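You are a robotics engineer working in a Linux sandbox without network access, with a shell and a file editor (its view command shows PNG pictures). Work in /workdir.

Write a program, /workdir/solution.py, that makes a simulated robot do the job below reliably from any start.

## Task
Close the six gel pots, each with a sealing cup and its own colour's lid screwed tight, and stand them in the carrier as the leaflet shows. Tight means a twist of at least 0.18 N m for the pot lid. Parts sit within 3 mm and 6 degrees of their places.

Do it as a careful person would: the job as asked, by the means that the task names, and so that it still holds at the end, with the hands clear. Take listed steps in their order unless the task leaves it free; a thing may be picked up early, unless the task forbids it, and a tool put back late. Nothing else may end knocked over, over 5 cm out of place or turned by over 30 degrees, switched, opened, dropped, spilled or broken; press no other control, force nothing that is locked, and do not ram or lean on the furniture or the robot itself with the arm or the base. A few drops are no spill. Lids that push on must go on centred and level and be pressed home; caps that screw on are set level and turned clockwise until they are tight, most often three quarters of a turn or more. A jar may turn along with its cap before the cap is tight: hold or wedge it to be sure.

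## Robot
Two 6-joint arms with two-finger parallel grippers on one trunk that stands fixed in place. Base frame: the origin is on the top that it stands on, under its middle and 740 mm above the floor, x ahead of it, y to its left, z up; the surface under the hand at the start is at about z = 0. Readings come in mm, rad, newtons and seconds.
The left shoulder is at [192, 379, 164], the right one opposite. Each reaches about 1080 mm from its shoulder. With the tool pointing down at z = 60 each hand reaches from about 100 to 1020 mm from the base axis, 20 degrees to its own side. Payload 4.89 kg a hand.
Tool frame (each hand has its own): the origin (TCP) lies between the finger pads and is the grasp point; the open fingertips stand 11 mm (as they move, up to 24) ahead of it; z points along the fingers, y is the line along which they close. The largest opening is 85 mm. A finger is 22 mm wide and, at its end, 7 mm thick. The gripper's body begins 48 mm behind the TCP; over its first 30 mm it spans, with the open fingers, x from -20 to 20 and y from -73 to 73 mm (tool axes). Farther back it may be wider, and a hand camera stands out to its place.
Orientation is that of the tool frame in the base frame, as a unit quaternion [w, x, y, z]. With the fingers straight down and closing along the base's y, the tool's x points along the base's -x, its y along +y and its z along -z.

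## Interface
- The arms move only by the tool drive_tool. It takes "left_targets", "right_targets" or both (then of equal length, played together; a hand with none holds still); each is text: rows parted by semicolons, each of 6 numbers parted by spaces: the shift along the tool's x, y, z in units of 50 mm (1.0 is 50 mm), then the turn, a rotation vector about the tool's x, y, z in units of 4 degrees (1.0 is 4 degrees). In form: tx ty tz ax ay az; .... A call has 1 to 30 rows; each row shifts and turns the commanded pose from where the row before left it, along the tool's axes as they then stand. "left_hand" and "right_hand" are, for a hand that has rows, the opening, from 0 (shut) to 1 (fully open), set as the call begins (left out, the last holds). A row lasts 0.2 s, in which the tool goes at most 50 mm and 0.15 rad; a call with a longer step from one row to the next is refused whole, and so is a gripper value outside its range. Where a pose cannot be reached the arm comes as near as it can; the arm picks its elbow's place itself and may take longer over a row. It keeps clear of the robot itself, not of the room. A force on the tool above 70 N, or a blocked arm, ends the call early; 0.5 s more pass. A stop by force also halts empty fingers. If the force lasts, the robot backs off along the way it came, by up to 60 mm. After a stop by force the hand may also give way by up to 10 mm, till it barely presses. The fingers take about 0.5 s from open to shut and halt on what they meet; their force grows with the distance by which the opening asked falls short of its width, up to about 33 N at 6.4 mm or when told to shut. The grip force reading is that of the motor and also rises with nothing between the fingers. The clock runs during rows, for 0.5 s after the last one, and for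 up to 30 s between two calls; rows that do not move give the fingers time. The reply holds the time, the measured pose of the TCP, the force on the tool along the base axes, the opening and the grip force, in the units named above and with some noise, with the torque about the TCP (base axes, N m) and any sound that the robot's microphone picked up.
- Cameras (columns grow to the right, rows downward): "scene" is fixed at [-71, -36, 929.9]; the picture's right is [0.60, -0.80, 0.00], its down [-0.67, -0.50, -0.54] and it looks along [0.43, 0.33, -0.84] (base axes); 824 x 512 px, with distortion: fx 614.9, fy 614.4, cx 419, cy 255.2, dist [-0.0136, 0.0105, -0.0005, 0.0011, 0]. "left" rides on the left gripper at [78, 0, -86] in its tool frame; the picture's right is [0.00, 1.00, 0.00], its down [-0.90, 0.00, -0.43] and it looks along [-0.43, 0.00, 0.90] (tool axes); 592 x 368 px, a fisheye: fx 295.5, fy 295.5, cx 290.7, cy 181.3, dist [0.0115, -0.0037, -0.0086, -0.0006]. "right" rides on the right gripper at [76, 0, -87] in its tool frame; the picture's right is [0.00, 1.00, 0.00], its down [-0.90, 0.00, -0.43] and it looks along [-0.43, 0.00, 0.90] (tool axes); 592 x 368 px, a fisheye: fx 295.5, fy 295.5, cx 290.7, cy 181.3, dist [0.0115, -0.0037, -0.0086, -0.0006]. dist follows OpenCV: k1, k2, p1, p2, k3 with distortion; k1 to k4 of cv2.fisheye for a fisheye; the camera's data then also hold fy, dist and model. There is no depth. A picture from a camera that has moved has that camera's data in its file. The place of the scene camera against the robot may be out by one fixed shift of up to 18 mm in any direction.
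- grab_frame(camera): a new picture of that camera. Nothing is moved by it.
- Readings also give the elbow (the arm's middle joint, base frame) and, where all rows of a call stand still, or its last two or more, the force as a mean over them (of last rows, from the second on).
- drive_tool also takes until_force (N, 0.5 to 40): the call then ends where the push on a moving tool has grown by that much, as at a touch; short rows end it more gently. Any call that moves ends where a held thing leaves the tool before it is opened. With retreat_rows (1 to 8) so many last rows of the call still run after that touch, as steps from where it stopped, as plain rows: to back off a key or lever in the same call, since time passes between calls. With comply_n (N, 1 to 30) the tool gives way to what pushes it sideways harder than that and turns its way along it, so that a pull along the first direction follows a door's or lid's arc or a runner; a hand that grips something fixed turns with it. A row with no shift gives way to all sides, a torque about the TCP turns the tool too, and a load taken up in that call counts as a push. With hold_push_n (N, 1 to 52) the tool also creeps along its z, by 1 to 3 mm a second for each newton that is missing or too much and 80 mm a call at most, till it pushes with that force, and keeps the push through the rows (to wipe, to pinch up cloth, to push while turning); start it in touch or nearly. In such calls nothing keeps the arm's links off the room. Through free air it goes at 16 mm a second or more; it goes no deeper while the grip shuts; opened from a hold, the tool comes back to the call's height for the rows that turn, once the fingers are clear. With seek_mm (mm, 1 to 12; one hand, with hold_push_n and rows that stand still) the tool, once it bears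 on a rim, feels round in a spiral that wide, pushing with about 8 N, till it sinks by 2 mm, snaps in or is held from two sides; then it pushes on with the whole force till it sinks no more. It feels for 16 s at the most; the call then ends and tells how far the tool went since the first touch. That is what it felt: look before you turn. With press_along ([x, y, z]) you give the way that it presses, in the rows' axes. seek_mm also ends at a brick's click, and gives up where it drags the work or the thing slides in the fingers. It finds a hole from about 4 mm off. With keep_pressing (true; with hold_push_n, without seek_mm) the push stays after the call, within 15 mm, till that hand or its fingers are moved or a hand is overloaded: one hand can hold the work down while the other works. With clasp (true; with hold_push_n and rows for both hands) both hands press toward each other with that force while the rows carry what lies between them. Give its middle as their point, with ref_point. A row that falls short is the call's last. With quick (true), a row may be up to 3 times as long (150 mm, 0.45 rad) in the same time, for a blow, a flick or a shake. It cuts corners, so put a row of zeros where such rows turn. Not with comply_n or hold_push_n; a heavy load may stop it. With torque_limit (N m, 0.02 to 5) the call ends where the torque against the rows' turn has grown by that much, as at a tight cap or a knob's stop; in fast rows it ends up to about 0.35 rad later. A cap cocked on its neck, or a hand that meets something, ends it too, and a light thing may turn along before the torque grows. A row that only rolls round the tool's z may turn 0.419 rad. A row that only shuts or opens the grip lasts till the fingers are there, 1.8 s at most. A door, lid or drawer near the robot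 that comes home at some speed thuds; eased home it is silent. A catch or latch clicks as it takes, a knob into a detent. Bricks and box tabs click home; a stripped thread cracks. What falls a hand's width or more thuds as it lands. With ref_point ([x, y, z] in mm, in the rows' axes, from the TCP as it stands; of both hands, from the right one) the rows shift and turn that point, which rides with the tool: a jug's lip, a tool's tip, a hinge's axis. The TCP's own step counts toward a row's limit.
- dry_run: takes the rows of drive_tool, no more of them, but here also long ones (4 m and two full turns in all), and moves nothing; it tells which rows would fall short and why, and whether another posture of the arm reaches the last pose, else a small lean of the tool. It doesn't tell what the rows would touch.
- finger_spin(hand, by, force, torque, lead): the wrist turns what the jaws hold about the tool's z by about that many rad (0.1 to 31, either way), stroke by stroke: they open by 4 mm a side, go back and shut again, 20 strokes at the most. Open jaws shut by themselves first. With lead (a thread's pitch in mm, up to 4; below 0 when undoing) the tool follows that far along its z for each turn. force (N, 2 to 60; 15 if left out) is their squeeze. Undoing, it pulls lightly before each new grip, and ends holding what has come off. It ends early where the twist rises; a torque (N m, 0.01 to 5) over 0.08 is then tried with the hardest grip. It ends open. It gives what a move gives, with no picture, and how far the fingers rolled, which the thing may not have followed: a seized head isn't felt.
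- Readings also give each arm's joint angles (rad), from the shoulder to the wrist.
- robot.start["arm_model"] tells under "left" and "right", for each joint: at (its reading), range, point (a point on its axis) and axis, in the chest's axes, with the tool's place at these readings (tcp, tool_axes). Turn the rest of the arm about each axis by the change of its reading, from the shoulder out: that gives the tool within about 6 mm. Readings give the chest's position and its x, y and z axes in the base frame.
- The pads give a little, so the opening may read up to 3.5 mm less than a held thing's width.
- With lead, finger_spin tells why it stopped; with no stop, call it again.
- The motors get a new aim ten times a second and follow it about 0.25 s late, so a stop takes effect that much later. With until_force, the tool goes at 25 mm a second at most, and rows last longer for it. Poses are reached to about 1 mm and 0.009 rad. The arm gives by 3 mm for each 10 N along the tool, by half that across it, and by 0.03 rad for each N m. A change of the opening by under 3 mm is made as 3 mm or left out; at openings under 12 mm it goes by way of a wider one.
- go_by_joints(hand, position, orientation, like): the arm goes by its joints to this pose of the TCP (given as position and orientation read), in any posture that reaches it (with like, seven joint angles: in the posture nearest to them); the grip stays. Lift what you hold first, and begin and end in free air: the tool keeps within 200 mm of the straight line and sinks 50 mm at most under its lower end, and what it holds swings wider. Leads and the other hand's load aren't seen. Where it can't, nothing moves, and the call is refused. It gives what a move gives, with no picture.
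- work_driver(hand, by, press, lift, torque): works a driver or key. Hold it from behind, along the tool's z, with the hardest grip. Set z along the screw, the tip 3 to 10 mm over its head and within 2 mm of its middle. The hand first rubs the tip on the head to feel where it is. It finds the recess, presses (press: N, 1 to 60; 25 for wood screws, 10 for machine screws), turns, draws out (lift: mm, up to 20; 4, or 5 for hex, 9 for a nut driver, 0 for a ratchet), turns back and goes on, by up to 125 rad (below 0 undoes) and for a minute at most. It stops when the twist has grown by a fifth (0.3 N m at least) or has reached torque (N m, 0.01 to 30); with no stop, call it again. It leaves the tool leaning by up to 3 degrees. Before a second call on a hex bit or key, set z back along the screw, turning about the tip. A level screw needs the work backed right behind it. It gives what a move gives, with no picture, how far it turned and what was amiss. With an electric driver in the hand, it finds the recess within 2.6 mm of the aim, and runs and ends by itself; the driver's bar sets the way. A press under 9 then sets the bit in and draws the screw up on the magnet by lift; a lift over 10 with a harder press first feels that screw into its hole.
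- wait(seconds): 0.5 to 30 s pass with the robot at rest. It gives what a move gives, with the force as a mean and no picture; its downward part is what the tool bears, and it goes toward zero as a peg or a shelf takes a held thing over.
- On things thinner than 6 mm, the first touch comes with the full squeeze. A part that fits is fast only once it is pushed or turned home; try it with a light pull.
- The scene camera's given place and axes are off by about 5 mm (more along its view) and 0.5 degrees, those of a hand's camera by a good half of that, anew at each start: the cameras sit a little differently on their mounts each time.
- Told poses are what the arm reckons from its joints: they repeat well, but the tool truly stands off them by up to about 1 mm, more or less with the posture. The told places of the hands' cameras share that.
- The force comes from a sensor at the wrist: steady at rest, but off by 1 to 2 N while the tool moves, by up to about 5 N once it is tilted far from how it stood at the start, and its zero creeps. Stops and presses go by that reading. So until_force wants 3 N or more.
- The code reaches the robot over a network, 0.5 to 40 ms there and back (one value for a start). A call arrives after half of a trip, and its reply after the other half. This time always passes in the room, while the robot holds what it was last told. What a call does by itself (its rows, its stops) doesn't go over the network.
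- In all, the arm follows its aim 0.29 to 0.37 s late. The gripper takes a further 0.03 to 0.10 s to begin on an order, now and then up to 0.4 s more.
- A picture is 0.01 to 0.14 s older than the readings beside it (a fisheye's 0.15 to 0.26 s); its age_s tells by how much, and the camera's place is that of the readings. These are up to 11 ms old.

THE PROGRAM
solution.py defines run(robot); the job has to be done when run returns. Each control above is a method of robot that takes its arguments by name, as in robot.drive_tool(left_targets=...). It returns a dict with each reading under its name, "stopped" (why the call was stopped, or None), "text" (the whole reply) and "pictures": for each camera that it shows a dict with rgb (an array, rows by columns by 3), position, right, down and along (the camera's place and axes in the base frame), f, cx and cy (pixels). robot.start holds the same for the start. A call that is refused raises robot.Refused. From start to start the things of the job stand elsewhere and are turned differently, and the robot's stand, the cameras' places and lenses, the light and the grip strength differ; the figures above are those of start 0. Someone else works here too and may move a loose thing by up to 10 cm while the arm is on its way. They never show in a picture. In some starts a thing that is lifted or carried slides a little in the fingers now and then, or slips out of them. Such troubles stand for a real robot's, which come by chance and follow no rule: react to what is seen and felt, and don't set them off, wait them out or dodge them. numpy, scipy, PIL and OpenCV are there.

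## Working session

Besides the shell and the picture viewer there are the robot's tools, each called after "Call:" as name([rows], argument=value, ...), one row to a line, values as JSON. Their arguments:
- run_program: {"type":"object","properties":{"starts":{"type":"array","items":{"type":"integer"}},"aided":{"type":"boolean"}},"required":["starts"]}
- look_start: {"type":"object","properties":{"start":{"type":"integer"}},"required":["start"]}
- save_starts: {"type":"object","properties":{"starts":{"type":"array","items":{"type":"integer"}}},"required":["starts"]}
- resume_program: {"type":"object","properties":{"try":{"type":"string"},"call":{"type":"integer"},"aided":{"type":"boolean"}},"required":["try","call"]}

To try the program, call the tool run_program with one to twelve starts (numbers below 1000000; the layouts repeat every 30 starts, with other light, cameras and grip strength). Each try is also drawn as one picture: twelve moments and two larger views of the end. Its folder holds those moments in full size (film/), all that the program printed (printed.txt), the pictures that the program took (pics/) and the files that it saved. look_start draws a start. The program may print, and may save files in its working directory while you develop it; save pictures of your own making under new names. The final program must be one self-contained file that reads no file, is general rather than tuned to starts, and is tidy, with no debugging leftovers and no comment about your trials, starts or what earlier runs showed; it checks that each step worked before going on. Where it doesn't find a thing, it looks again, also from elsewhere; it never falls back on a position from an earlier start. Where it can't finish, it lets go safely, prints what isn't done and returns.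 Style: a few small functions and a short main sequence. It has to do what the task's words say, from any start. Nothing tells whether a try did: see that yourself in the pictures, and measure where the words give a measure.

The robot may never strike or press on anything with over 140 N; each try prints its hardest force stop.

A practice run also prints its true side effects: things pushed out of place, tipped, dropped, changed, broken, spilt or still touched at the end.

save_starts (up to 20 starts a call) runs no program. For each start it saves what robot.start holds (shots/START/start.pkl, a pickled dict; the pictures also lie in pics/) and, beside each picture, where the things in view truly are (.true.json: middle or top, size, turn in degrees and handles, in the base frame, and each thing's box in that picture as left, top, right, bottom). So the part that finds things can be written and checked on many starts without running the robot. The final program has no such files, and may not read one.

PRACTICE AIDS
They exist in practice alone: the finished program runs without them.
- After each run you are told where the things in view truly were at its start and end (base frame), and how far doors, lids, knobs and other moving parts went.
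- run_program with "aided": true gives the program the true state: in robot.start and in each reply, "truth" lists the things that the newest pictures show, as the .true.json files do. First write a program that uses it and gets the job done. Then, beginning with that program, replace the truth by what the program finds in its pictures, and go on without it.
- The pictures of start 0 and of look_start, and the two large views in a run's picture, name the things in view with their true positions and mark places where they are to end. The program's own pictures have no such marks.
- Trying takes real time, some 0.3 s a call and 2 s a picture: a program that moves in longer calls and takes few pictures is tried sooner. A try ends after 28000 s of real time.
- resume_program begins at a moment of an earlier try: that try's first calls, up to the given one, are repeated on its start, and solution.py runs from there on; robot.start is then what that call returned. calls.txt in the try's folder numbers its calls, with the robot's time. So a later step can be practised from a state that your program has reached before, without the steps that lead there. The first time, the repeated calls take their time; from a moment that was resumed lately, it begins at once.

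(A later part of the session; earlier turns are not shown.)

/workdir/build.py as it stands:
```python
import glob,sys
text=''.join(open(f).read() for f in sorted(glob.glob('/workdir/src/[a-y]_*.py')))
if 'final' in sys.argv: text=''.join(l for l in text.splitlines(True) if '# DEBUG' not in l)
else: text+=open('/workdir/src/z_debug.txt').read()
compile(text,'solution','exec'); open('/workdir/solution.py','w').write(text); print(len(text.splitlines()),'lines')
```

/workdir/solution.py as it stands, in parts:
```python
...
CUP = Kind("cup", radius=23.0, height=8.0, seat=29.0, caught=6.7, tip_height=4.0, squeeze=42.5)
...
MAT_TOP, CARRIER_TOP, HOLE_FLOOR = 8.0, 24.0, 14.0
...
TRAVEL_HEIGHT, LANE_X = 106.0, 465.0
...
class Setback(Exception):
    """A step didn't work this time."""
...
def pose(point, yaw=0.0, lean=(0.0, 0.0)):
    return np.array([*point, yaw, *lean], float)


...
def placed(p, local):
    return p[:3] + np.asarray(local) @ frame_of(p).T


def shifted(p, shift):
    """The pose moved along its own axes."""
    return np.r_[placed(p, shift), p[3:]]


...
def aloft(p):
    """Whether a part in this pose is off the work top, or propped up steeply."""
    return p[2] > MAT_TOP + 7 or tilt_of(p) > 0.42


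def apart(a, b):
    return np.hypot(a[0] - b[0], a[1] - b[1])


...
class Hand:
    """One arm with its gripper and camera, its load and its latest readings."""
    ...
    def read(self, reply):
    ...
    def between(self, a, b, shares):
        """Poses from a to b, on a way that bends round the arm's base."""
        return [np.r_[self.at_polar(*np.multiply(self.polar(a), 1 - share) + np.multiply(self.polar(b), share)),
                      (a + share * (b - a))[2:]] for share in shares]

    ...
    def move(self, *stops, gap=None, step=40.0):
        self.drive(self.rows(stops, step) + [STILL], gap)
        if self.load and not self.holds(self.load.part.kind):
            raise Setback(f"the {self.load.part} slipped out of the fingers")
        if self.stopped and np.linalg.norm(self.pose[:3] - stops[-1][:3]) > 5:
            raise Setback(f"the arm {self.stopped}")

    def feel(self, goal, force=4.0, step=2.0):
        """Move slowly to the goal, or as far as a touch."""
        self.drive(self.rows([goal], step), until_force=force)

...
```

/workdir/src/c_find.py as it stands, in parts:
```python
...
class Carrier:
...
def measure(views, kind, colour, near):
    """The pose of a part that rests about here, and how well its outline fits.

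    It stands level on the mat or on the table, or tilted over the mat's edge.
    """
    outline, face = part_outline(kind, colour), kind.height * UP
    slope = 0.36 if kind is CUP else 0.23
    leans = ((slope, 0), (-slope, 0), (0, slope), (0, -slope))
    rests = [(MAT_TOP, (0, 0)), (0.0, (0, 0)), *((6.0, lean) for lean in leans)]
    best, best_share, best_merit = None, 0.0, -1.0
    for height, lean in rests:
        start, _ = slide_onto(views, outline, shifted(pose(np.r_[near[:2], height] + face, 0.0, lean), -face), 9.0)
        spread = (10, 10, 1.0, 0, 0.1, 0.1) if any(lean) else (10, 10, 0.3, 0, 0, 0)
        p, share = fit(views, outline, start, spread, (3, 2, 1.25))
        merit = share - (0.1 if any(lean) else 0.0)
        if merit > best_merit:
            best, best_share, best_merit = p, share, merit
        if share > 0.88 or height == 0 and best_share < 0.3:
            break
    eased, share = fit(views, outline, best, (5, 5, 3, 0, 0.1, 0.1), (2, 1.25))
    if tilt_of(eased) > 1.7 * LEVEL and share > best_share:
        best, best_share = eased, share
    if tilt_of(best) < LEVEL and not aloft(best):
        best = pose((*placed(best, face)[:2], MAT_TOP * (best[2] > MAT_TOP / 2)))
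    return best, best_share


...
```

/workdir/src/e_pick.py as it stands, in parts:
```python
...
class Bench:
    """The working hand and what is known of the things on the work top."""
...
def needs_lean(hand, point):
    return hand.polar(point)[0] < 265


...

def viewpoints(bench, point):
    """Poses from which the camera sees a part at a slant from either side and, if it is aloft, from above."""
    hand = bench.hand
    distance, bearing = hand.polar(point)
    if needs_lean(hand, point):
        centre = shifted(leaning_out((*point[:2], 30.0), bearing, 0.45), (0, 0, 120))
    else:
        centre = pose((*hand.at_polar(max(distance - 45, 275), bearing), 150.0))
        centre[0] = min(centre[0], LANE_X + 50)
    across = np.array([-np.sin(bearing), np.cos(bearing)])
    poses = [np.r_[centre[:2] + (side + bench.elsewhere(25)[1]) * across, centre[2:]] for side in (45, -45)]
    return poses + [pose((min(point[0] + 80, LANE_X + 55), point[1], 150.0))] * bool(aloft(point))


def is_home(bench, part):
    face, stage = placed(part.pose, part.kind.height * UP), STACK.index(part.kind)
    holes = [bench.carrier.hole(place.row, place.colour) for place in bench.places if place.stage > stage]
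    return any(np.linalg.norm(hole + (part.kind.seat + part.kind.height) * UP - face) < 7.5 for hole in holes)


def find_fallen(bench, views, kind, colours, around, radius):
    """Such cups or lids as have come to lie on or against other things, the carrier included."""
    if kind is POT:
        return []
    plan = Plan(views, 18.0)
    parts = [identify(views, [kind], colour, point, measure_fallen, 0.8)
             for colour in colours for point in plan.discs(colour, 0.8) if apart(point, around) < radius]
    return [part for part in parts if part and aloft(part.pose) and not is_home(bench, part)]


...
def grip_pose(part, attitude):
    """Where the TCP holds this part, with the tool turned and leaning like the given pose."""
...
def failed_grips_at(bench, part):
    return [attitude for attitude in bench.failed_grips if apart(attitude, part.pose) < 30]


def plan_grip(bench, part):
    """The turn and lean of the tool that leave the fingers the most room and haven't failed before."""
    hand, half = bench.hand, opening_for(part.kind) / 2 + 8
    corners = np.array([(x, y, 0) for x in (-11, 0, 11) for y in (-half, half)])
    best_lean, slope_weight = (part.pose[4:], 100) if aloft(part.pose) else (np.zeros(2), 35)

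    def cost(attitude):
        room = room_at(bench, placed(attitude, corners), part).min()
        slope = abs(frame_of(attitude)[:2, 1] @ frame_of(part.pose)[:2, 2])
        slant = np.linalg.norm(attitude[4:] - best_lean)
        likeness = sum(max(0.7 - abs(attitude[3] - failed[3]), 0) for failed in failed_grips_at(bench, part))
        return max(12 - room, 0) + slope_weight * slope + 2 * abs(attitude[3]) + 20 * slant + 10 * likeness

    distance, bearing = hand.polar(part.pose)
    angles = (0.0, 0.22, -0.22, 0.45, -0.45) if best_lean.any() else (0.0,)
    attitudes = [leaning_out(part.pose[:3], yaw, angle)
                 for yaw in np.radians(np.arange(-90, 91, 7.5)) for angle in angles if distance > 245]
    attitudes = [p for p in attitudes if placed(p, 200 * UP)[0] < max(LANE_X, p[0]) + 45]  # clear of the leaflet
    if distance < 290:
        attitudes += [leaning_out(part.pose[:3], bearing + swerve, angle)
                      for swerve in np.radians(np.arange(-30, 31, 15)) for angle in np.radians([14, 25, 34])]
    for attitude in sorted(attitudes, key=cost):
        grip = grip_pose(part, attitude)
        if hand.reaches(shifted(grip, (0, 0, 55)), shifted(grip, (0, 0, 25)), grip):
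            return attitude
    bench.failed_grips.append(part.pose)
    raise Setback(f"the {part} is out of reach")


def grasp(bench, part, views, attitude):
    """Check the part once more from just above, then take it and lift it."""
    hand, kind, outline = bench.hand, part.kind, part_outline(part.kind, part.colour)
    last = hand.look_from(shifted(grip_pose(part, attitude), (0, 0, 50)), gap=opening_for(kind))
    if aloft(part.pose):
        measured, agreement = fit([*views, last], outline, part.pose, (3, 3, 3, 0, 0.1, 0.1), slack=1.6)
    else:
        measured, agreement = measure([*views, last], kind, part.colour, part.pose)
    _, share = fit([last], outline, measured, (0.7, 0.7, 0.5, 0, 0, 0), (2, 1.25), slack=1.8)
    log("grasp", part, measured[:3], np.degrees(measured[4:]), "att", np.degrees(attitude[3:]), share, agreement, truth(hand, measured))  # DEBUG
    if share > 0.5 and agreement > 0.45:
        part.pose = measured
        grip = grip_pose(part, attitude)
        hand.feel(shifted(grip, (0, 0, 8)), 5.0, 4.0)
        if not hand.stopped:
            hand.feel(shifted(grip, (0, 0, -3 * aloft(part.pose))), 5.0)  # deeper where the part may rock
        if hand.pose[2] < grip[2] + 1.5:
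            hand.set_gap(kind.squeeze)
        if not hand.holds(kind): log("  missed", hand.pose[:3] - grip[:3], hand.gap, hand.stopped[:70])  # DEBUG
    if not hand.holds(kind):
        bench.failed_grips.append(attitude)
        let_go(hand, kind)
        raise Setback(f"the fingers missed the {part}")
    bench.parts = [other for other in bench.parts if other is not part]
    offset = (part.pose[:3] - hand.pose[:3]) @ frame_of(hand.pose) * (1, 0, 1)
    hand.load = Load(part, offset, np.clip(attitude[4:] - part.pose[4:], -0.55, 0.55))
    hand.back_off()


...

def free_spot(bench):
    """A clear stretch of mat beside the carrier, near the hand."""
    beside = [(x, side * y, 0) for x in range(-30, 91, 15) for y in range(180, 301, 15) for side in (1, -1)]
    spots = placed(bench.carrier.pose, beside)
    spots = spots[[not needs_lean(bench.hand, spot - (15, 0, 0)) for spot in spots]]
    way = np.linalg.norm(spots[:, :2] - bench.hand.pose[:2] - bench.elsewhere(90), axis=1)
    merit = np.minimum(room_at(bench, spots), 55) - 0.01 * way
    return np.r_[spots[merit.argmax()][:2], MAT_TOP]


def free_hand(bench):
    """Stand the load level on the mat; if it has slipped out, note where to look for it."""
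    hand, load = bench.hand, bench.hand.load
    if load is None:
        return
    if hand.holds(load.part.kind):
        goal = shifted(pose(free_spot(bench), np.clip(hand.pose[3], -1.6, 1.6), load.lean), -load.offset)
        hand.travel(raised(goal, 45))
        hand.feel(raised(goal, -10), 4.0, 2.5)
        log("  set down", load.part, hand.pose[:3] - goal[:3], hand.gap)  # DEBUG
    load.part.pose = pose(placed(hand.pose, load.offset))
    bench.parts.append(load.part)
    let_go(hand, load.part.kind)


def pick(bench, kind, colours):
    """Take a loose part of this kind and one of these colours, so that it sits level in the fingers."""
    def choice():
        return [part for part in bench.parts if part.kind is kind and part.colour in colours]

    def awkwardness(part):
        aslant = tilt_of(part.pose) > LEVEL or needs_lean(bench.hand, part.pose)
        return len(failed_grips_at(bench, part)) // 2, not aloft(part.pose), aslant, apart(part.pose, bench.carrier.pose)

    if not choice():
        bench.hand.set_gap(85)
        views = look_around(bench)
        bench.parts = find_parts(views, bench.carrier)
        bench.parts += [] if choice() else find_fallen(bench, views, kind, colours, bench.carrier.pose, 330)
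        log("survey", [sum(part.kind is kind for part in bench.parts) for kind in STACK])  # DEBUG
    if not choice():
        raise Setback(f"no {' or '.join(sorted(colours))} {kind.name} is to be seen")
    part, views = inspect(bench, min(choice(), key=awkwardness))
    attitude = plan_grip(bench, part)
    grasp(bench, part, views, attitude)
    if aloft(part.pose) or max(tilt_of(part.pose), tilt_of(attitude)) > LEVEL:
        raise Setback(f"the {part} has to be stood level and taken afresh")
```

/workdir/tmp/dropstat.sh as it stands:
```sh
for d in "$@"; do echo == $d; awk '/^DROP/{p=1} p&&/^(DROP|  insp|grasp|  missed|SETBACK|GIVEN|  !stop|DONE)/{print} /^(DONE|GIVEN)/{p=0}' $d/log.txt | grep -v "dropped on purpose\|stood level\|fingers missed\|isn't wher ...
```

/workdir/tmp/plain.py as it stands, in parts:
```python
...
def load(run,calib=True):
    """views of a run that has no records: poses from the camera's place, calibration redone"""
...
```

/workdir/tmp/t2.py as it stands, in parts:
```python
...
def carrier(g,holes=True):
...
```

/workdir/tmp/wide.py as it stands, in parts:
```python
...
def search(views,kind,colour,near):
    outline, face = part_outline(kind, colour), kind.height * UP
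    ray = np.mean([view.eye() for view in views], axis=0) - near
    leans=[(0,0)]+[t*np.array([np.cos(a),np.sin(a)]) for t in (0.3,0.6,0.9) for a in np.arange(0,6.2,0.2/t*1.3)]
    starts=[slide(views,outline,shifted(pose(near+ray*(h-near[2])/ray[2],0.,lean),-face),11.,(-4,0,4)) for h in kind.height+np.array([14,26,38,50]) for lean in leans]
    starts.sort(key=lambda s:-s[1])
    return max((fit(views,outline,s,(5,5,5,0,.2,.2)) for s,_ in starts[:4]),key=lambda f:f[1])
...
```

```bash
cd /workdir && python - <<'E'
def sub(f,a,b,n=1):
    s=open(f).read(); assert s.count(a)==n,(f,a,s.count(a)); open(f,'w').write(s.replace(a,b))
E='src/e_pick.py'
sub(E,'''def free_spot(bench):
    """A clear stretch of mat beside the carrier, near the hand."""
''','''def free_spot(bench, lean):
    """A clear stretch of mat beside the carrier, near the hand, that leaves room for the wrist at this lean."""
    def cramped(spot):
        return any(needs_lean(bench.hand, placed(pose(spot, 0.0, lean), (-15, 0, up))) for up in (0, 200))

''')
sub(E,'''    spots = spots[[not needs_lean(bench.hand, spot - (15, 0, 0)) for spot in spots]]
''','''    spots = spots[[not cramped(spot) for spot in spots]]
''')
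sub(E,'pose(free_spot(bench), np.clip','pose(free_spot(bench, load.lean), np.clip')
sub(E,'''    load.part.pose = pose(placed(hand.pose, load.offset))
''','''        if hand.pose[2] > goal[2] + 5 and not hand.stopped:
            raise Setback(f"the {load.part} hasn't reached the mat")
    load.part.pose = pose(placed(hand.pose, load.offset))
''')
sub(E,'''        return len(failed_grips_at(bench, part)) // 2, not aloft(part.pose), aslant, apart(part.pose, bench.carrier.pose)
''','''        failures = len(failed_grips_at(bench, part)) // 2
        return failures, not aloft(part.pose), aslant, apart(part.pose, bench.carrier.pose)
''')
sub(E,'''        bench.parts += [] if choice() else find_fallen(bench, views, kind, colours, bench.carrier.pose, 330)
''','''        if not choice():
            bench.parts += find_fallen(bench, views, kind, colours, bench.carrier.pose, 330)
''')
sub(E,'''def viewpoints(bench, point):''','''def viewpoints(bench, p):''')
s=open(E).read(); a=s.index('def viewpoints'); b=s.index('def is_home')
body=s[a:b].replace('point)','p)').replace('point[','p[')
body=body.replace('''    return poses + [pose((min(p[0] + 80, LANE_X + 55), p[1], 150.0))] * bool(aloft(p))
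''','''    if aloft(p):
        poses.append(pose((min(p[0] + 80, LANE_X + 55), p[1], 150.0)))
    return poses
''')
open(E,'w').write(s[:a]+body+s[b:]); print(body)
sub(E,'''    """Such cups or lids as have come to lie on or against other things, the carrier included."""
''','''    """Such parts as lie on or against other things, the carrier included. A pot's outline is too vague for that."""
''')
sub(E,'''    """Take a loose part of this kind and one of these colours, so that it sits level in the fingers."""''',
'''    """Take a loose part of this kind and one of these colours, a fallen one first, so that it sits level."""''')
sub('src/c_find.py','''    It stands level on the mat or on the table, or tilted over the mat's edge.
''','''    It stands level on the mat or on the table, or tilted over the mat's edge or another part.
''')
E
python build.py final; awk 'length>120{print FILENAME": "FNR": "length}' solution.py; cp solution.py tmp/final_v5.py
python - <<'E'
import sys,pickle,glob,json
sys.path.insert(0,'/workdir')
from solution import *
class R: pass
for s in (0,10):
    r=R(); r.start=pickle.load(open(f'/workdir/shots/{s}/start.pkl','rb')); h=Hand(r,'left')
    c=pose((369,200 if s==10 else 300,24.)); b=Bench(h,[],Carrier(c,['plum','lime','peach'],c)); h.pose=pose((460,250,80.))
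    print(h.base,[free_spot(b,l).round().tolist() for l in ((0,0),(0,-.55),(.55,0),(-.55,0),(.55,-.55),(-.55,-.55),(0,.55))])
E
python build.py && cat tmp/harness.txt >> solution.py
```

```text
def viewpoints(bench, p):
    """Poses from which the camera sees a part at a slant from either side and, if it is aloft, from above."""
    hand = bench.hand
    distance, bearing = hand.polar(p)
    if needs_lean(hand, p):
        centre = shifted(leaning_out((*p[:2], 30.0), bearing, 0.45), (0, 0, 120))
    else:
        centre = pose((*hand.at_polar(max(distance - 45, 275), bearing), 150.0))
        centre[0] = min(centre[0], LANE_X + 50)
    across = np.array([-np.sin(bearing), np.cos(bearing)])
    poses = [np.r_[centre[:2] + (side + bench.elsewhere(25)[1]) * across, centre[2:]] for side in (45, -45)]
    if aloft(p):
        poses.append(pose((min(p[0] + 80, LANE_X + 55), p[1], 150.0)))
    return poses



1045 lines
[ 59.9 420. ] [[459.0, 120.0, 8.0], [459.0, 120.0, 8.0], [459.0, 120.0, 8.0], [459.0, 120.0, 8.0], [459.0, 120.0, 8.0], [459.0, 120.0, 8.0], [459.0, 120.0, 8.0]]
[ 60.1 419.8] [[459.0, 380.0, 8.0], [459.0, 380.0, 8.0], [459.0, 380.0, 8.0], [459.0, 380.0, 8.0], [459.0, 380.0, 8.0], [459.0, 380.0, 8.0], [459.0, 380.0, 8.0]]
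1095 lines
```

Call:
run_program(starts=[412,430], aided=true)

```text
start 412: the program ran to its end; ended at 1761 s after 966 calls; force stops 0; side effects: none; picture: runs/030_start412/film.png
truly, at the start (base frame, mm): peach gel pot middle [583.0, 621.0, 18.0], turned 74.0 degrees; sealing cup middle [219.0, 538.0, 12.0], turned 60.0 degrees; peach gel pot middle [375.0, 550.0, 26.0], turned -90.0 degrees; sealing cup middle [242.0, 134.0, 12.0], turned 87.0 degrees; lime gel pot middle [421.0, 718.0, 18.0], turned -150.0 degrees; sealing cup middle [202.0, 464.0, 12.0], turned -95.0 degrees; lime gel pot middle [375.0, 480.0, 26.0], turned -115.0 degrees; sealing cup middle [220.0, 44.0, 12.0], turned -117.0 degrees; plum gel pot middle [490.0, 514.0, 26.0], turned 177.0 degrees; sealing cup middle [266.0, 621.0, 12.0], turned -27.0 degrees; plum gel pot middle [375.0, 620.0, 26.0], turned -65.0 degrees; sealing cup middle [297.0, 45.0, 12.0], turned -54.0 degrees; pot lid middle [450.0, 50.0, 15.0], turned -90.0 degrees; pot lid middle [377.0, -51.0, 15.0], turned 137.0 degrees; pot lid middle [450.0, 120.0, 15.0], turned -90.0 degrees; pot lid middle [375.0, 50.0, 15.0], turned -90.0 degrees
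truly, at the end (base frame, mm): peach gel pot middle [338.0, 378.0, 32.0], turned 74.0 degrees; sealing cup middle [338.0, 223.0, 47.0], turned 51.0 degrees; peach gel pot middle [415.0, 378.0, 32.0], turned -45.0 degrees; lime gel pot middle [337.0, 300.0, 32.0], turned -150.0 degrees; sealing cup middle [376.0, 250.0, 28.0], turned -104.0 degrees; lime gel pot middle [415.0, 300.0, 32.0], turned -65.0 degrees; sealing cup middle [338.0, 300.0, 47.0], turned -117.0 degrees; plum gel pot middle [417.0, 223.0, 32.0], turned -171.0 degrees; plum gel pot middle [338.0, 222.0, 32.0], turned -74.0 degrees; sealing cup middle [305.0, 131.0, 12.0], turned -117.0 degrees; pot lid middle [450.0, 50.0, 15.0], turned -90.0 degrees; pot lid middle [377.0, -51.0, 15.0], turned 137.0 degrees; pot lid middle [415.0, 300.0, 48.0], turned -137.0 degrees; pot lid middle [353.0, 169.0, 26.0], turned -23.0 degrees; pot lid middle [417.0, 223.0, 48.0], turned 112.0 degrees; pot lid middle [513.0, 213.0, 15.0], turned -116.0 degrees

start 430: the program ran to its end; ended at 1753 s after 985 calls; force stops 0; side effects: none; picture: runs/030_start430/film.png
truly, at the start (base frame, mm): peach gel pot middle [531.0, 473.0, 24.0], turned -37.0 degrees; sealing cup middle [230.0, 398.0, 12.0], turned -163.0 degrees; peach gel pot middle [375.0, 450.0, 26.0], turned -90.0 degrees; sealing cup middle [225.0, -104.0, 12.0], turned -99.0 degrees; lime gel pot middle [453.0, 558.0, 26.0], turned -97.0 degrees; sealing cup middle [233.0, 546.0, 12.0], turned -99.0 degrees; lime gel pot middle [375.0, 380.0, 26.0], turned -115.0 degrees; sealing cup middle [215.0, 42.0, 12.0], turned 42.0 degrees; plum gel pot middle [450.0, 450.0, 26.0], turned -90.0 degrees; sealing cup middle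 [304.0, 401.0, 12.0], turned -84.0 degrees; plum gel pot middle [375.0, 520.0, 26.0], turned -65.0 degrees; sealing cup middle [299.0, 27.0, 12.0], turned -13.0 degrees; pot lid middle [450.0, -50.0, 15.0], turned -90.0 degrees; pot lid middle [193.0, -203.0, 7.0], turned -168.0 degrees; pot lid middle [480.0, 27.0, 15.0], turned 59.0 degrees; pot lid middle [375.0, -50.0, 15.0], turned -90.0 degrees
truly, at the end (base frame, mm): peach gel pot middle [338.0, 278.0, 32.0], turned -36.0 degrees; sealing cup middle [230.0, 398.0, 12.0], turned -163.0 degrees; peach gel pot middle [415.0, 278.0, 32.0], turned -45.0 degrees; sealing cup middle [225.0, -104.0, 12.0], turned -99.0 degrees; lime gel pot middle [337.0, 200.0, 32.0], turned -97.0 degrees; sealing cup middle [233.0, 546.0, 12.0], turned -99.0 degrees; lime gel pot middle [414.0, 199.0, 32.0], turned -71.0 degrees; sealing cup middle [215.0, 42.0, 12.0], turned 42.0 degrees; plum gel pot middle [399.0, 409.0, 26.0], turned -80.0 degrees; sealing cup middle [304.0, 401.0, 12.0], turned -84.0 degrees; plum gel pot middle [337.0, 122.0, 32.0], turned -65.0 degrees; sealing cup middle [399.0, 409.0, 41.0], turned 2.0 degrees; pot lid middle [450.0, -50.0, 15.0], turned -90.0 degrees; pot lid middle [193.0, -203.0, 7.0], turned -168.0 degrees; pot lid middle [480.0, 27.0, 15.0], turned 59.0 degrees; pot lid middle [375.0, -50.0, 15.0], turned -90.0 degrees
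```

```bash
cd /workdir && cp tmp/final_v5.py solution.py; bash tmp/dropstat.sh runs/030_*; grep -c "^DROP" runs/030_*/log.txt; grep -h "reached the mat" runs/030_*/log.txt; grep -h "set down" runs/030_*/log.txt | python -c "
import sys,re
L=[(float(re.search(r'([-\d.]+) ?\]',l)[1]),l.strip()) for l in sys.stdin]; L.sort(); print(len(L),L[0],L[-7:])"
```

```text
== runs/030_start412
DROP cup [350.4 138.1 106. ] found | true [305, 131, 12] t180
DROP cup [382.3 237.6 106. ] found cup[381. 237. 37.] t44 | true [379, 239, 40] t45 [415, 223, 47] t1
      grasp cup [380.9 237.1 37.3] [-18.9 -40.5] att [-22.5 -4.8 -11.6] 0.89 0.89 cup[379. 239. 40.]t45
        missed [-1.5 1. 9.9] 57.2 stopped in row 11 (left hand): t
      grasp cup [381. 237.3 37.2] [-17.9 -41.1] att [-22.5 -4.8 -11.6] 0.9 0.92 cup[380. 239. 40.]t45
        missed [-1.3 0.7 9.6] 57.7 stopped in row 3 (left hand): t
DROP lime lid [396.8 200.6 106. ] found | true [352, 170, 26] t150
fine 3
== runs/030_start430
DROP cup [404.8 119.4 106. ] found cup[413. 121. 47.] t14 | true [413, 121, 51] t14
      grasp cup [430.7 409.4 37.5] [ 0.8 -0.2] att [ 0. -0. 0.] 1 1 pot[429. 410. 26.] cup[430. 409. 41.]t1
      GIVEN UP cup
fine 
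runs/030_start412/log.txt:6
runs/030_start430/log.txt:1
52 (-0.5, 'set down white cup [ 1.4 -0. -0.5] 45.2') [(29.9, 'set down white cup [ 0.1 0.1 29.9] 45.5'), (29.9, 'set down white cup [ 0.8 -0.1 29.9] 45.5'), (30.0, 'set down white cup [ 0.6 0.1 30. ] 45.8'), (30.2, 'set down white cup [-0.2 0.3 30.2] 45.5'), (30.5, 'set down white cup [ 0.9 0.1 30.5] 45.8'), (36.3, 'set down white cup [-0.3 0.1 36.3] 45.5'), (36.6, 'set down white cup [ 0.1 -0.2 36.6] 45.5')]
```

```bash
cd /workdir && python - <<'E'
def sub(f,a,b,n=1):
    s=open(f).read(); assert s.count(a)==n,(f,a,s.count(a)); open(f,'w').write(s.replace(a,b))
E='src/e_pick.py'
sub(E,'''        grip = grip_pose(part, attitude)
        hand.feel(shifted(grip, (0, 0, 8)), 5.0, 4.0)
''','''        grip = grip_pose(part, attitude)
        propped = aloft(part.pose) and part.pose[2] < HOLE_FLOOR + CUP.seat - 1  # it may rock, and isn't on a pot's rim
        hand.feel(shifted(grip, (0, 0, 8)), 5.0, 4.0)
''')
sub(E,'''            hand.feel(shifted(grip, (0, 0, -3 * aloft(part.pose))), 5.0)  # deeper where the part may rock
''','''            hand.feel(shifted(grip, (0, 0, -3.0 if propped else 0.0)), 5.0)
''')
E
python build.py final; awk 'length>120{print FILENAME": "FNR": "length}' solution.py; cp solution.py tmp/final_v5.py
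python build.py && sed 's/if stage == 3: break/if stage == 3 or sum(p.stage for p in bench.places) >= 7: break/' tmp/harness.txt >> solution.py
```

```text
1046 lines
1096 lines
```

Call:
run_program(starts=[430,412], aided=true)

```text
start 430: the program ran to its end; ended at 365 s after 237 calls; force stops 0; side effects: none; picture: runs/031_start430/film.png
truly, at the start (base frame, mm): peach gel pot middle [531.0, 473.0, 24.0], turned -37.0 degrees; sealing cup middle [230.0, 398.0, 12.0], turned -163.0 degrees; peach gel pot middle [375.0, 450.0, 26.0], turned -90.0 degrees; sealing cup middle [225.0, -104.0, 12.0], turned -99.0 degrees; lime gel pot middle [453.0, 558.0, 26.0], turned -97.0 degrees; sealing cup middle [233.0, 546.0, 12.0], turned -99.0 degrees; lime gel pot middle [375.0, 380.0, 26.0], turned -115.0 degrees; sealing cup middle [215.0, 42.0, 12.0], turned 42.0 degrees; plum gel pot middle [450.0, 450.0, 26.0], turned -90.0 degrees; sealing cup middle [304.0, 401.0, 12.0], turned -84.0 degrees; plum gel pot middle [375.0, 520.0, 26.0], turned -65.0 degrees; sealing cup middle [299.0, 27.0, 12.0], turned -13.0 degrees; pot lid middle [450.0, -50.0, 15.0], turned -90.0 degrees; pot lid middle [193.0, -203.0, 7.0], turned -168.0 degrees; pot lid middle [480.0, 27.0, 15.0], turned 59.0 degrees; pot lid middle [375.0, -50.0, 15.0], turned -90.0 degrees
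truly, at the end (base frame, mm): peach gel pot middle [337.0, 278.0, 32.0], turned -37.0 degrees; sealing cup middle [230.0, 398.0, 12.0], turned -163.0 degrees; peach gel pot middle [414.0, 278.0, 32.0], turned -45.0 degrees; sealing cup middle [225.0, -104.0, 12.0], turned -99.0 degrees; lime gel pot middle [336.0, 200.0, 32.0], turned -97.0 degrees; sealing cup middle [233.0, 546.0, 12.0], turned -99.0 degrees; lime gel pot middle [414.0, 200.0, 32.0], turned -70.0 degrees; sealing cup middle [215.0, 42.0, 12.0], turned 42.0 degrees; plum gel pot middle [414.0, 122.0, 32.0], turned -90.0 degrees; sealing cup middle [304.0, 401.0, 12.0], turned -84.0 degrees; plum gel pot middle [337.0, 122.0, 32.0], turned -65.0 degrees; sealing cup middle [415.0, 200.0, 47.0], turned -14.0 degrees; pot lid middle [450.0, -50.0, 15.0], turned -90.0 degrees; pot lid middle [193.0, -203.0, 7.0], turned -168.0 degrees; pot lid middle [480.0, 27.0, 15.0], turned 59.0 degrees; pot lid middle [375.0, -50.0, 15.0], turned -90.0 degrees

start 412: the program ran to its end; ended at 351 s after 229 calls; force stops 0; side effects: none; picture: runs/031_start412/film.png
truly, at the start (base frame, mm): peach gel pot middle [583.0, 621.0, 18.0], turned 74.0 degrees; sealing cup middle [219.0, 538.0, 12.0], turned 60.0 degrees; peach gel pot middle [375.0, 550.0, 26.0], turned -90.0 degrees; sealing cup middle [242.0, 134.0, 12.0], turned 87.0 degrees; lime gel pot middle [421.0, 718.0, 18.0], turned -150.0 degrees; sealing cup middle [202.0, 464.0, 12.0], turned -95.0 degrees; lime gel pot middle [375.0, 480.0, 26.0], turned -115.0 degrees; sealing cup middle [220.0, 44.0, 12.0], turned -117.0 degrees; plum gel pot middle [490.0, 514.0, 26.0], turned 177.0 degrees; sealing cup middle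 [266.0, 621.0, 12.0], turned -27.0 degrees; plum gel pot middle [375.0, 620.0, 26.0], turned -65.0 degrees; sealing cup middle [297.0, 45.0, 12.0], turned -54.0 degrees; pot lid middle [450.0, 50.0, 15.0], turned -90.0 degrees; pot lid middle [377.0, -51.0, 15.0], turned 137.0 degrees; pot lid middle [450.0, 120.0, 15.0], turned -90.0 degrees; pot lid middle [375.0, 50.0, 15.0], turned -90.0 degrees
truly, at the end (base frame, mm): peach gel pot middle [337.0, 377.0, 32.0], turned 74.0 degrees; sealing cup middle [219.0, 538.0, 12.0], turned 60.0 degrees; peach gel pot middle [415.0, 378.0, 32.0], turned -45.0 degrees; sealing cup middle [470.0, 279.0, 22.0], turned 152.0 degrees; lime gel pot middle [336.0, 300.0, 32.0], turned -150.0 degrees; sealing cup middle [202.0, 464.0, 12.0], turned -95.0 degrees; lime gel pot middle [414.0, 300.0, 32.0], turned -70.0 degrees; sealing cup middle [220.0, 44.0, 12.0], turned -117.0 degrees; plum gel pot middle [415.0, 222.0, 32.0], turned 177.0 degrees; sealing cup middle [266.0, 621.0, 12.0], turned -27.0 degrees; plum gel pot middle [336.0, 222.0, 32.0], turned -65.0 degrees; sealing cup middle [414.0, 300.0, 47.0], turned -54.0 degrees; pot lid middle [450.0, 50.0, 15.0], turned -90.0 degrees; pot lid middle [377.0, -51.0, 15.0], turned 137.0 degrees; pot lid middle [450.0, 120.0, 15.0], turned -90.0 degrees; pot lid middle [375.0, 50.0, 15.0], turned -90.0 degrees
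```

```bash
cd /workdir && cp tmp/final_v5.py solution.py; for d in runs/031_*; do echo == $d; awk '/^DROP/{p=1} p' $d/log.txt | grep "^DROP\|insp\|^grasp\|set down\|missed\|DONE\|GIVEN\|look" | head -14 | cut -c1-150; done
```

```text
== runs/031_start412
DROP white cup [425.2 246.9 106. ]
  insp white cup [427.6 246.8 80.9] found | true [470.0, 279.0, 22.0] t154
grasp white cup [295.8 44.4 8. ] [0. 0.] att [ 0. -0. 0.] 1.0 1.0 cup[297. 45. 12.]
DONE cup after 4
== runs/031_start430
DROP white cup [359.7 72.7 106. ]
  insp white cup [357.2 73.1 79.7] found cup[358. 74. 21.] t42 | true [357.0, 72.0, 24.0] t42
grasp white cup [357.5 73.7 20.5] [42.1 0.1] att [90. 25.8 -0. ] 0.98 1.0 cup[357. 72. 24.]t42
  set down white cup [ 0.5 -0.3 0.2] 44.1
grasp white cup [386.7 380.3 8. ] [0. 0.] att [ 0. -0. 0.] 1.0 1.0 cup[386. 380. 12.]
DONE cup after 2
```

```bash
cd /workdir && python build.py && python - <<'E'
s=open('/workdir/tmp/harness.txt').read()
s=s.replace('if stage == 3: break','if stage >= 2: break')
s=s.replace('''        at = hand.between(a, goal, [rng.uniform(0.3, 1.0)])[0]
''','''        way = rng.uniform(0, 6.3); at = pose((*goal[:2] - (42, 0) + rng.uniform(3, 9) * np.array([np.cos(way), np.sin(way)]), 95))
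''')
open('/workdir/solution.py','a').write(s)
E
python -c "import solution"
```

```text
1096 lines
```

Call:
run_program(starts=[431,432], aided=true)

```text
start 431: the program ran to its end; ended at 1467 s after 877 calls; force stops 0; side effects: none; picture: runs/032_start431/film.png
truly, at the start (base frame, mm): peach gel pot middle [490.0, 508.0, 26.0], turned 135.0 degrees; sealing cup middle [298.0, 465.0, 12.0], turned -90.0 degrees; peach gel pot middle [375.0, 550.0, 26.0], turned -90.0 degrees; sealing cup middle [298.0, 135.0, 12.0], turned -90.0 degrees; lime gel pot middle [536.0, 593.0, 23.0], turned 3.0 degrees; sealing cup middle [231.0, 472.0, 12.0], turned 30.0 degrees; lime gel pot middle [375.0, 480.0, 26.0], turned -115.0 degrees; sealing cup middle [202.0, 109.0, 12.0], turned 77.0 degrees; plum gel pot middle [464.0, 648.0, 26.0], turned -94.0 degrees; sealing cup middle [224.0, 578.0, 12.0], turned 84.0 degrees; plum gel pot middle [375.0, 620.0, 26.0], turned -65.0 degrees; sealing cup middle [277.0, 27.0, 12.0], turned 151.0 degrees; pot lid middle [484.0, 51.0, 15.0], turned -101.0 degrees; pot lid middle [375.0, -20.0, 15.0], turned -90.0 degrees; pot lid middle [450.0, 120.0, 15.0], turned -90.0 degrees; pot lid middle [292.0, -76.0, 12.0], turned 116.0 degrees
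truly, at the end (base frame, mm): peach gel pot middle [416.0, 378.0, 32.0], turned 109.0 degrees; sealing cup middle [298.0, 465.0, 12.0], turned -90.0 degrees; peach gel pot middle [337.0, 379.0, 32.0], turned -92.0 degrees; sealing cup middle [415.0, 301.0, 47.0], turned -34.0 degrees; lime gel pot middle [337.0, 301.0, 32.0], turned 4.0 degrees; sealing cup middle [231.0, 472.0, 12.0], turned 30.0 degrees; lime gel pot middle [415.0, 300.0, 32.0], turned -70.0 degrees; sealing cup middle [337.0, 302.0, 47.0], turned 81.0 degrees; plum gel pot middle [338.0, 223.0, 32.0], turned -94.0 degrees; sealing cup middle [224.0, 578.0, 12.0], turned 84.0 degrees; plum gel pot middle [386.0, 510.0, 26.0], turned -64.0 degrees; sealing cup middle [386.0, 510.0, 42.0], turned 147.0 degrees; pot lid middle [484.0, 51.0, 15.0], turned -101.0 degrees; pot lid middle [375.0, -20.0, 15.0], turned -90.0 degrees; pot lid middle [450.0, 120.0, 15.0], turned -90.0 degrees; pot lid middle [292.0, -76.0, 11.0], turned 116.0 degrees

start 432: the program ran to its end; ended at 1932 s after 1104 calls; force stops 0; side effects: none; picture: runs/032_start432/film.png
truly, at the start (base frame, mm): peach gel pot middle [492.0, 531.0, 26.0], turned 169.0 degrees; sealing cup middle [256.0, 525.0, 12.0], turned 38.0 degrees; peach gel pot middle [375.0, 550.0, 26.0], turned -90.0 degrees; sealing cup middle [222.0, 141.0, 12.0], turned -88.0 degrees; lime gel pot middle [568.0, 624.0, 18.0], turned -62.0 degrees; sealing cup middle [229.0, 613.0, 12.0], turned 15.0 degrees; lime gel pot middle [375.0, 480.0, 26.0], turned -115.0 degrees; sealing cup middle [305.0, 115.0, 12.0], turned -11.0 degrees; plum gel pot middle [462.0, 658.0, 26.0], turned -113.0 degrees; sealing cup middle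 [298.0, 597.0, 12.0], turned -90.0 degrees; plum gel pot middle [375.0, 620.0, 26.0], turned -65.0 degrees; sealing cup middle [208.0, 35.0, 12.0], turned -85.0 degrees; pot lid middle [450.0, 50.0, 15.0], turned -90.0 degrees; pot lid middle [294.0, -83.0, 11.0], turned -34.0 degrees; pot lid middle [485.0, 128.0, 15.0], turned 51.0 degrees; pot lid middle [375.0, 50.0, 15.0], turned -90.0 degrees
truly, at the end (base frame, mm): peach gel pot middle [336.0, 379.0, 32.0], turned 171.0 degrees; sealing cup middle [256.0, 525.0, 12.0], turned 38.0 degrees; peach gel pot middle [415.0, 379.0, 32.0], turned -127.0 degrees; sealing cup middle [355.0, 481.0, 41.0], turned -84.0 degrees; lime gel pot middle [355.0, 481.0, 26.0], turned -64.0 degrees; sealing cup middle [229.0, 613.0, 12.0], turned 15.0 degrees; lime gel pot middle [414.0, 300.0, 32.0], turned -65.0 degrees; sealing cup middle [461.0, 554.0, 12.0], turned 20.0 degrees; plum gel pot middle [337.0, 222.0, 32.0], turned -114.0 degrees; sealing cup middle [298.0, 597.0, 12.0], turned -90.0 degrees; plum gel pot middle [414.0, 222.0, 32.0], turned -65.0 degrees; sealing cup middle [208.0, 35.0, 12.0], turned -85.0 degrees; pot lid middle [450.0, 50.0, 15.0], turned -90.0 degrees; pot lid middle [294.0, -83.0, 11.0], turned -34.0 degrees; pot lid middle [485.0, 128.0, 15.0], turned 51.0 degrees; pot lid middle [375.0, 50.0, 15.0], turned -90.0 degrees
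```

```bash
cd /workdir && cp tmp/final_v5.py solution.py; for d in runs/032_*; do echo == $d; awk '/^DROP/{p=1} p' $d/log.txt | grep "^DROP\|insp\|set down\|missed \[\|DONE\|GIVEN\|look" | sed 's/white //; s/\.0\b//g' | head -32 | cut -c1-130; done
```

```text
== runs/032_start431
DROP cup [422.2 303.3 95. ]
  insp cup [421.4 305.1 68.4] found cup[418. 303. 47.] t18 | true [418, 302, 51] t19
  set down cup [-0. -0. 0.2] 44.4
DONE cup after 2
DROP cup [334.6 306.4 95. ]
  insp cup [331.4 305.1 69.8] found cup[333. 301. 47.] t15 | true [334, 301, 51] t15
  set down cup [ 0.1 -0.7 -0.7] 45.5
DONE cup after 2
DROP cup [415.8 226.4 95. ]
  insp cup [418. 226. 70.] found cup[414. 221. 43.] t1 | true [415, 221, 47] t1
  set down cup [ 1. -0.4 29.7] 45.5
  insp cup [415.5 479.4 37.7] found cup[416. 480. 38.] t0 | true [417, 480, 42] t0
  set down cup [ 0.8 0.4 29.8] 45.5
  insp cup [445.8 555.1 37.8] found cup[446. 555. 37.] t0 | true [446, 555, 42] t0
  set down cup [ 0.9 0.3 29.7] 45.5
  insp cup [401. 540.3 37.7] found cup[401. 541. 37.] t0 | true [402, 540, 42] t0
  set down cup [ 1. 0.3 29.3] 45.5
  insp cup [445.8 495. 37.3] found cup[445. 496. 37.] t1 | true [446, 495, 42] t0
  set down cup [ 0. 0.3 28.8] 45.5
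  insp cup [430.3 585.1 36.8] found cup[430. 585. 37.] t0 | true [430, 585, 42] t0
  set down cup [ 0.8 0.3 29.8] 45.5
  insp cup [415.5 510.3 37.8] found cup[416. 511. 37.] t0 | true [416, 511, 42] t0
GIVEN UP cup
  set down cup [ 0. -0.1 29. ] 45.5
  insp cup [414.6 509.8 37. ] found cup[414. 510. 38.] t0 | true [415, 510, 42] t0
  set down cup [ 0.1 0.5 29.4] 45.5
  insp cup [400.1 540.5 37.4] found cup[400. 541. 38.] t0 | true [401, 540, 42] t0
  set down cup [ 0.4 0.7 29.5] 45.5
  insp cup [399.8 480.5 37.5] found cup[400. 481. 37.] t0 cup[297. 465. 8.] t0 | true [298, 465, 12] t0 [401, 481, 42] t0
  set down cup [ 1. 0.6 29.5] 45.5
  insp cup [431.1 555.4 37.5] found cup[431. 555. 38.] t1 | true [431, 555, 42] t0
  set down cup [-0.3 0.2 29.6] 45.5
== runs/032_start432
DROP cup [330.1 304.8 95. ]
  insp cup [329. 304.3 68.4] found cup[333. 303. 47.] t22 | true [334, 302, 51] t23
  set down cup [ 0.9 -0.1 36.9] 45.4
  insp cup [371.8 479.8 44.9] found cup[384. 476. 41.] t21 | true [385, 475, 45] t23
  set down cup [ 1.3 0.1 37. ] 46.1
  insp cup [432.4 524.7 45. ] found cup[441. 516. 40.] t18 | true [442, 515, 45] t23
  set down cup [ 0.7 -0.6 38.2] 45.7
  insp cup [416.6 479. 46.2] found cup[425. 470. 40.] t18 | true [426, 469, 45] t23
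  set down cup [ 0.2 0.3 37.5] 46.1
  insp cup [461.1 479.4 45.5] found cup[464. 464. 45.] t15 | true [465, 464, 48] t15
  set down cup [ 0.1 -0.1 0.1] 45.7
SETBACK the lime place of the near row doesn't look as it should [380.4 300.1 105.6] 45.7
  set down cup [ 0.2 -0.3 0.3] 45.7
DONE pot after 7
DROP cup [338.5 297.5 95. ]
  insp cup [338.7 298.9 68.4] found cup[337. 301. 43.] t0 | true
  insp cup [336.2 301.5 87.3] found cup[337. 304. 52.] t44 | true [337, 301, 54] t45
  set down cup [ 1.7 -0.8 31. ] 45.7
  insp cup [342.6 479.7 39. ] found cup[342. 476. 38.] t0 cup[257. 525. 8.] t0 | true [256, 525, 12] t0 [341, 476, 41] t0
  set down cup [ 0.8 0.4 29.5] 46.1
  insp cup [386.7 480.4 37.5] found cup[387. 481. 37.] t1 cup[463. 554. 8.] t0 | true [386, 481, 41] t0 [461, 554, 12] t0
  set down cup [ 0.1 0.5 29. ] 45.7
  insp cup [371.6 555.5 37. ] found cup[372. 556. 37.] t0 cup[298. 597. 8.] t0 cup[462. 553. 8.] t0 | true [371, 556, 41] t0 [461,
  set down cup [ 0.9 0.5 29. ] 46.1
  insp cup [356.8 480.7 37. ] found cup[356. 480. 37.] t0 cup[257. 525. 8.] t0 | true [256, 525, 12] t0 [356, 481, 41] t0
GIVEN UP cup
  set down cup [ 1.1 0.4 29.3] 46.1
  insp cup [357.1 480.6 37.3] found cup[357. 481. 37.] t0 cup[256. 525. 8.] t0 | true [256, 525, 12] t0 [356, 481, 41] t0
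  set down cup [ 0.6 0.2 28.9] 46.1
  insp cup [341.8 510.6 36.9] found cup[342. 511. 37.] t0 cup[256. 525. 8.] t0 cup[299. 597. 8.] t0 | true [256, 525, 12] t0 [341,
  set down cup [ 0.3 0.5 28.8] 46.1
  insp cup [341.2 480.8 36.8] found cup[341. 481. 38.] t0 cup[257. 525. 8.] t0 | true [256, 525, 12] t0 [340, 481, 41] t0
```

```bash
cd /workdir; cmp solution.py tmp/final_v5.py && echo "solution is clean v5"; ls -d runs/*/ | wc -l; grep -H "slipped out\|has slid" runs/0[01]*/log.txt runs/0[01]*/printed.txt runs/02[0-5]*/log.txt runs/02[6-9]*/log.txt runs/03*/log.txt 2>/dev/null | sed 's/runs\///; s/\/[a-z]*.txt:SETBACK the//; s/ out of the fingers//; s/ in the fingers//' | cut -c1-100 | head -60
```

```text
solution is clean v5
122
022_start14 plum pot slipped [534.6 583.4 86. ] 13.9
022_start18 plum pot slipped [471.6 549.2 106.7] 0.0
022_start25 white cup slipped [304.3 45.7 106.1] 42.4
023_start12 plum pot slipped [477.9 389.4 105.8] 0.0
023_start20 lime pot slipped [373.7 479.6 87.9] 4.3
023_start20 white cup slipped [321.9 161.3 105.6] 42.5
023_start20 white cup slipped [365.2 445.1 106. ] 42.9
024_start125 plum pot slipped [487.5 736.1 80.4] 11.6
024_start130 plum lid slipped [454.7 -69.6 76.1] 15.2
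024_start146 peach pot slipped [455. 499.2 88.6] 2.2
026_start325 peach pot slipped
027_start404 peach pot slipped [375.1 548.5 88.2] 38.7
027_start410 lime pot slipped [375.2 478.1 88.5] 5.1
027_start410 white cup slipped [338.4 120.5 79.3] 42.4
027_start410 plum lid has slid [379.4 223.4 106.2] 52.0
027_start410 plum lid has slid [379.8 223.2 106.4] 51.5
027_start410 plum lid has slid [379.4 222.4 106. ] 52.8
027_start410 plum lid has slid [380.1 223.1 106. ] 52.8
027_start410 plum lid has slid [380. 223.3 105.7] 52.8
027_start410 plum lid has slid [380.2 222.8 105.2] 52.5
027_start410 plum lid has slid [380.3 222.9 105.6] 52.8
027_start410 plum lid has slid [379.6 222. 105.9] 52.8
028_start414 peach lid slipped [326. -12.3 105.6] 0.0
028_start417 peach pot slipped [457.2 379. 105.8] 0.0
028_start417 peach pot slipped [458.9 485.2 88.8] 0.0
029_start418 lime pot slipped [373.3 479. 87.5] 0.0
029_start418 lime pot slipped [431.2 385.4 105.9] 0.0
032_start432 lime pot slipped [415.6 299.8 66.8] 45.7
032_start432 white cup slipped [336.2 301.6 113.9] 42.8
032_start432 white cup slipped [341.9 510.9 104.4] 41.0
032_start432 white cup slipped [370.3 509.4 104.4] 41.8
```

```bash
cd /workdir && ls && cmp solution.py tmp/final_v5.py && wc -l solution.py src/*.py
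```

```text
build.py
pics
runs
shots
solution.py
src
src_v1
src_v2
src_v3
src_v4
start0
tmp
 1046 solution.py
  121 src/a_head.py
  166 src/b_vision.py
  172 src/c_find.py
  129 src/d_hand.py
  272 src/e_pick.py
  213 src/f_job.py
 2119 total
```

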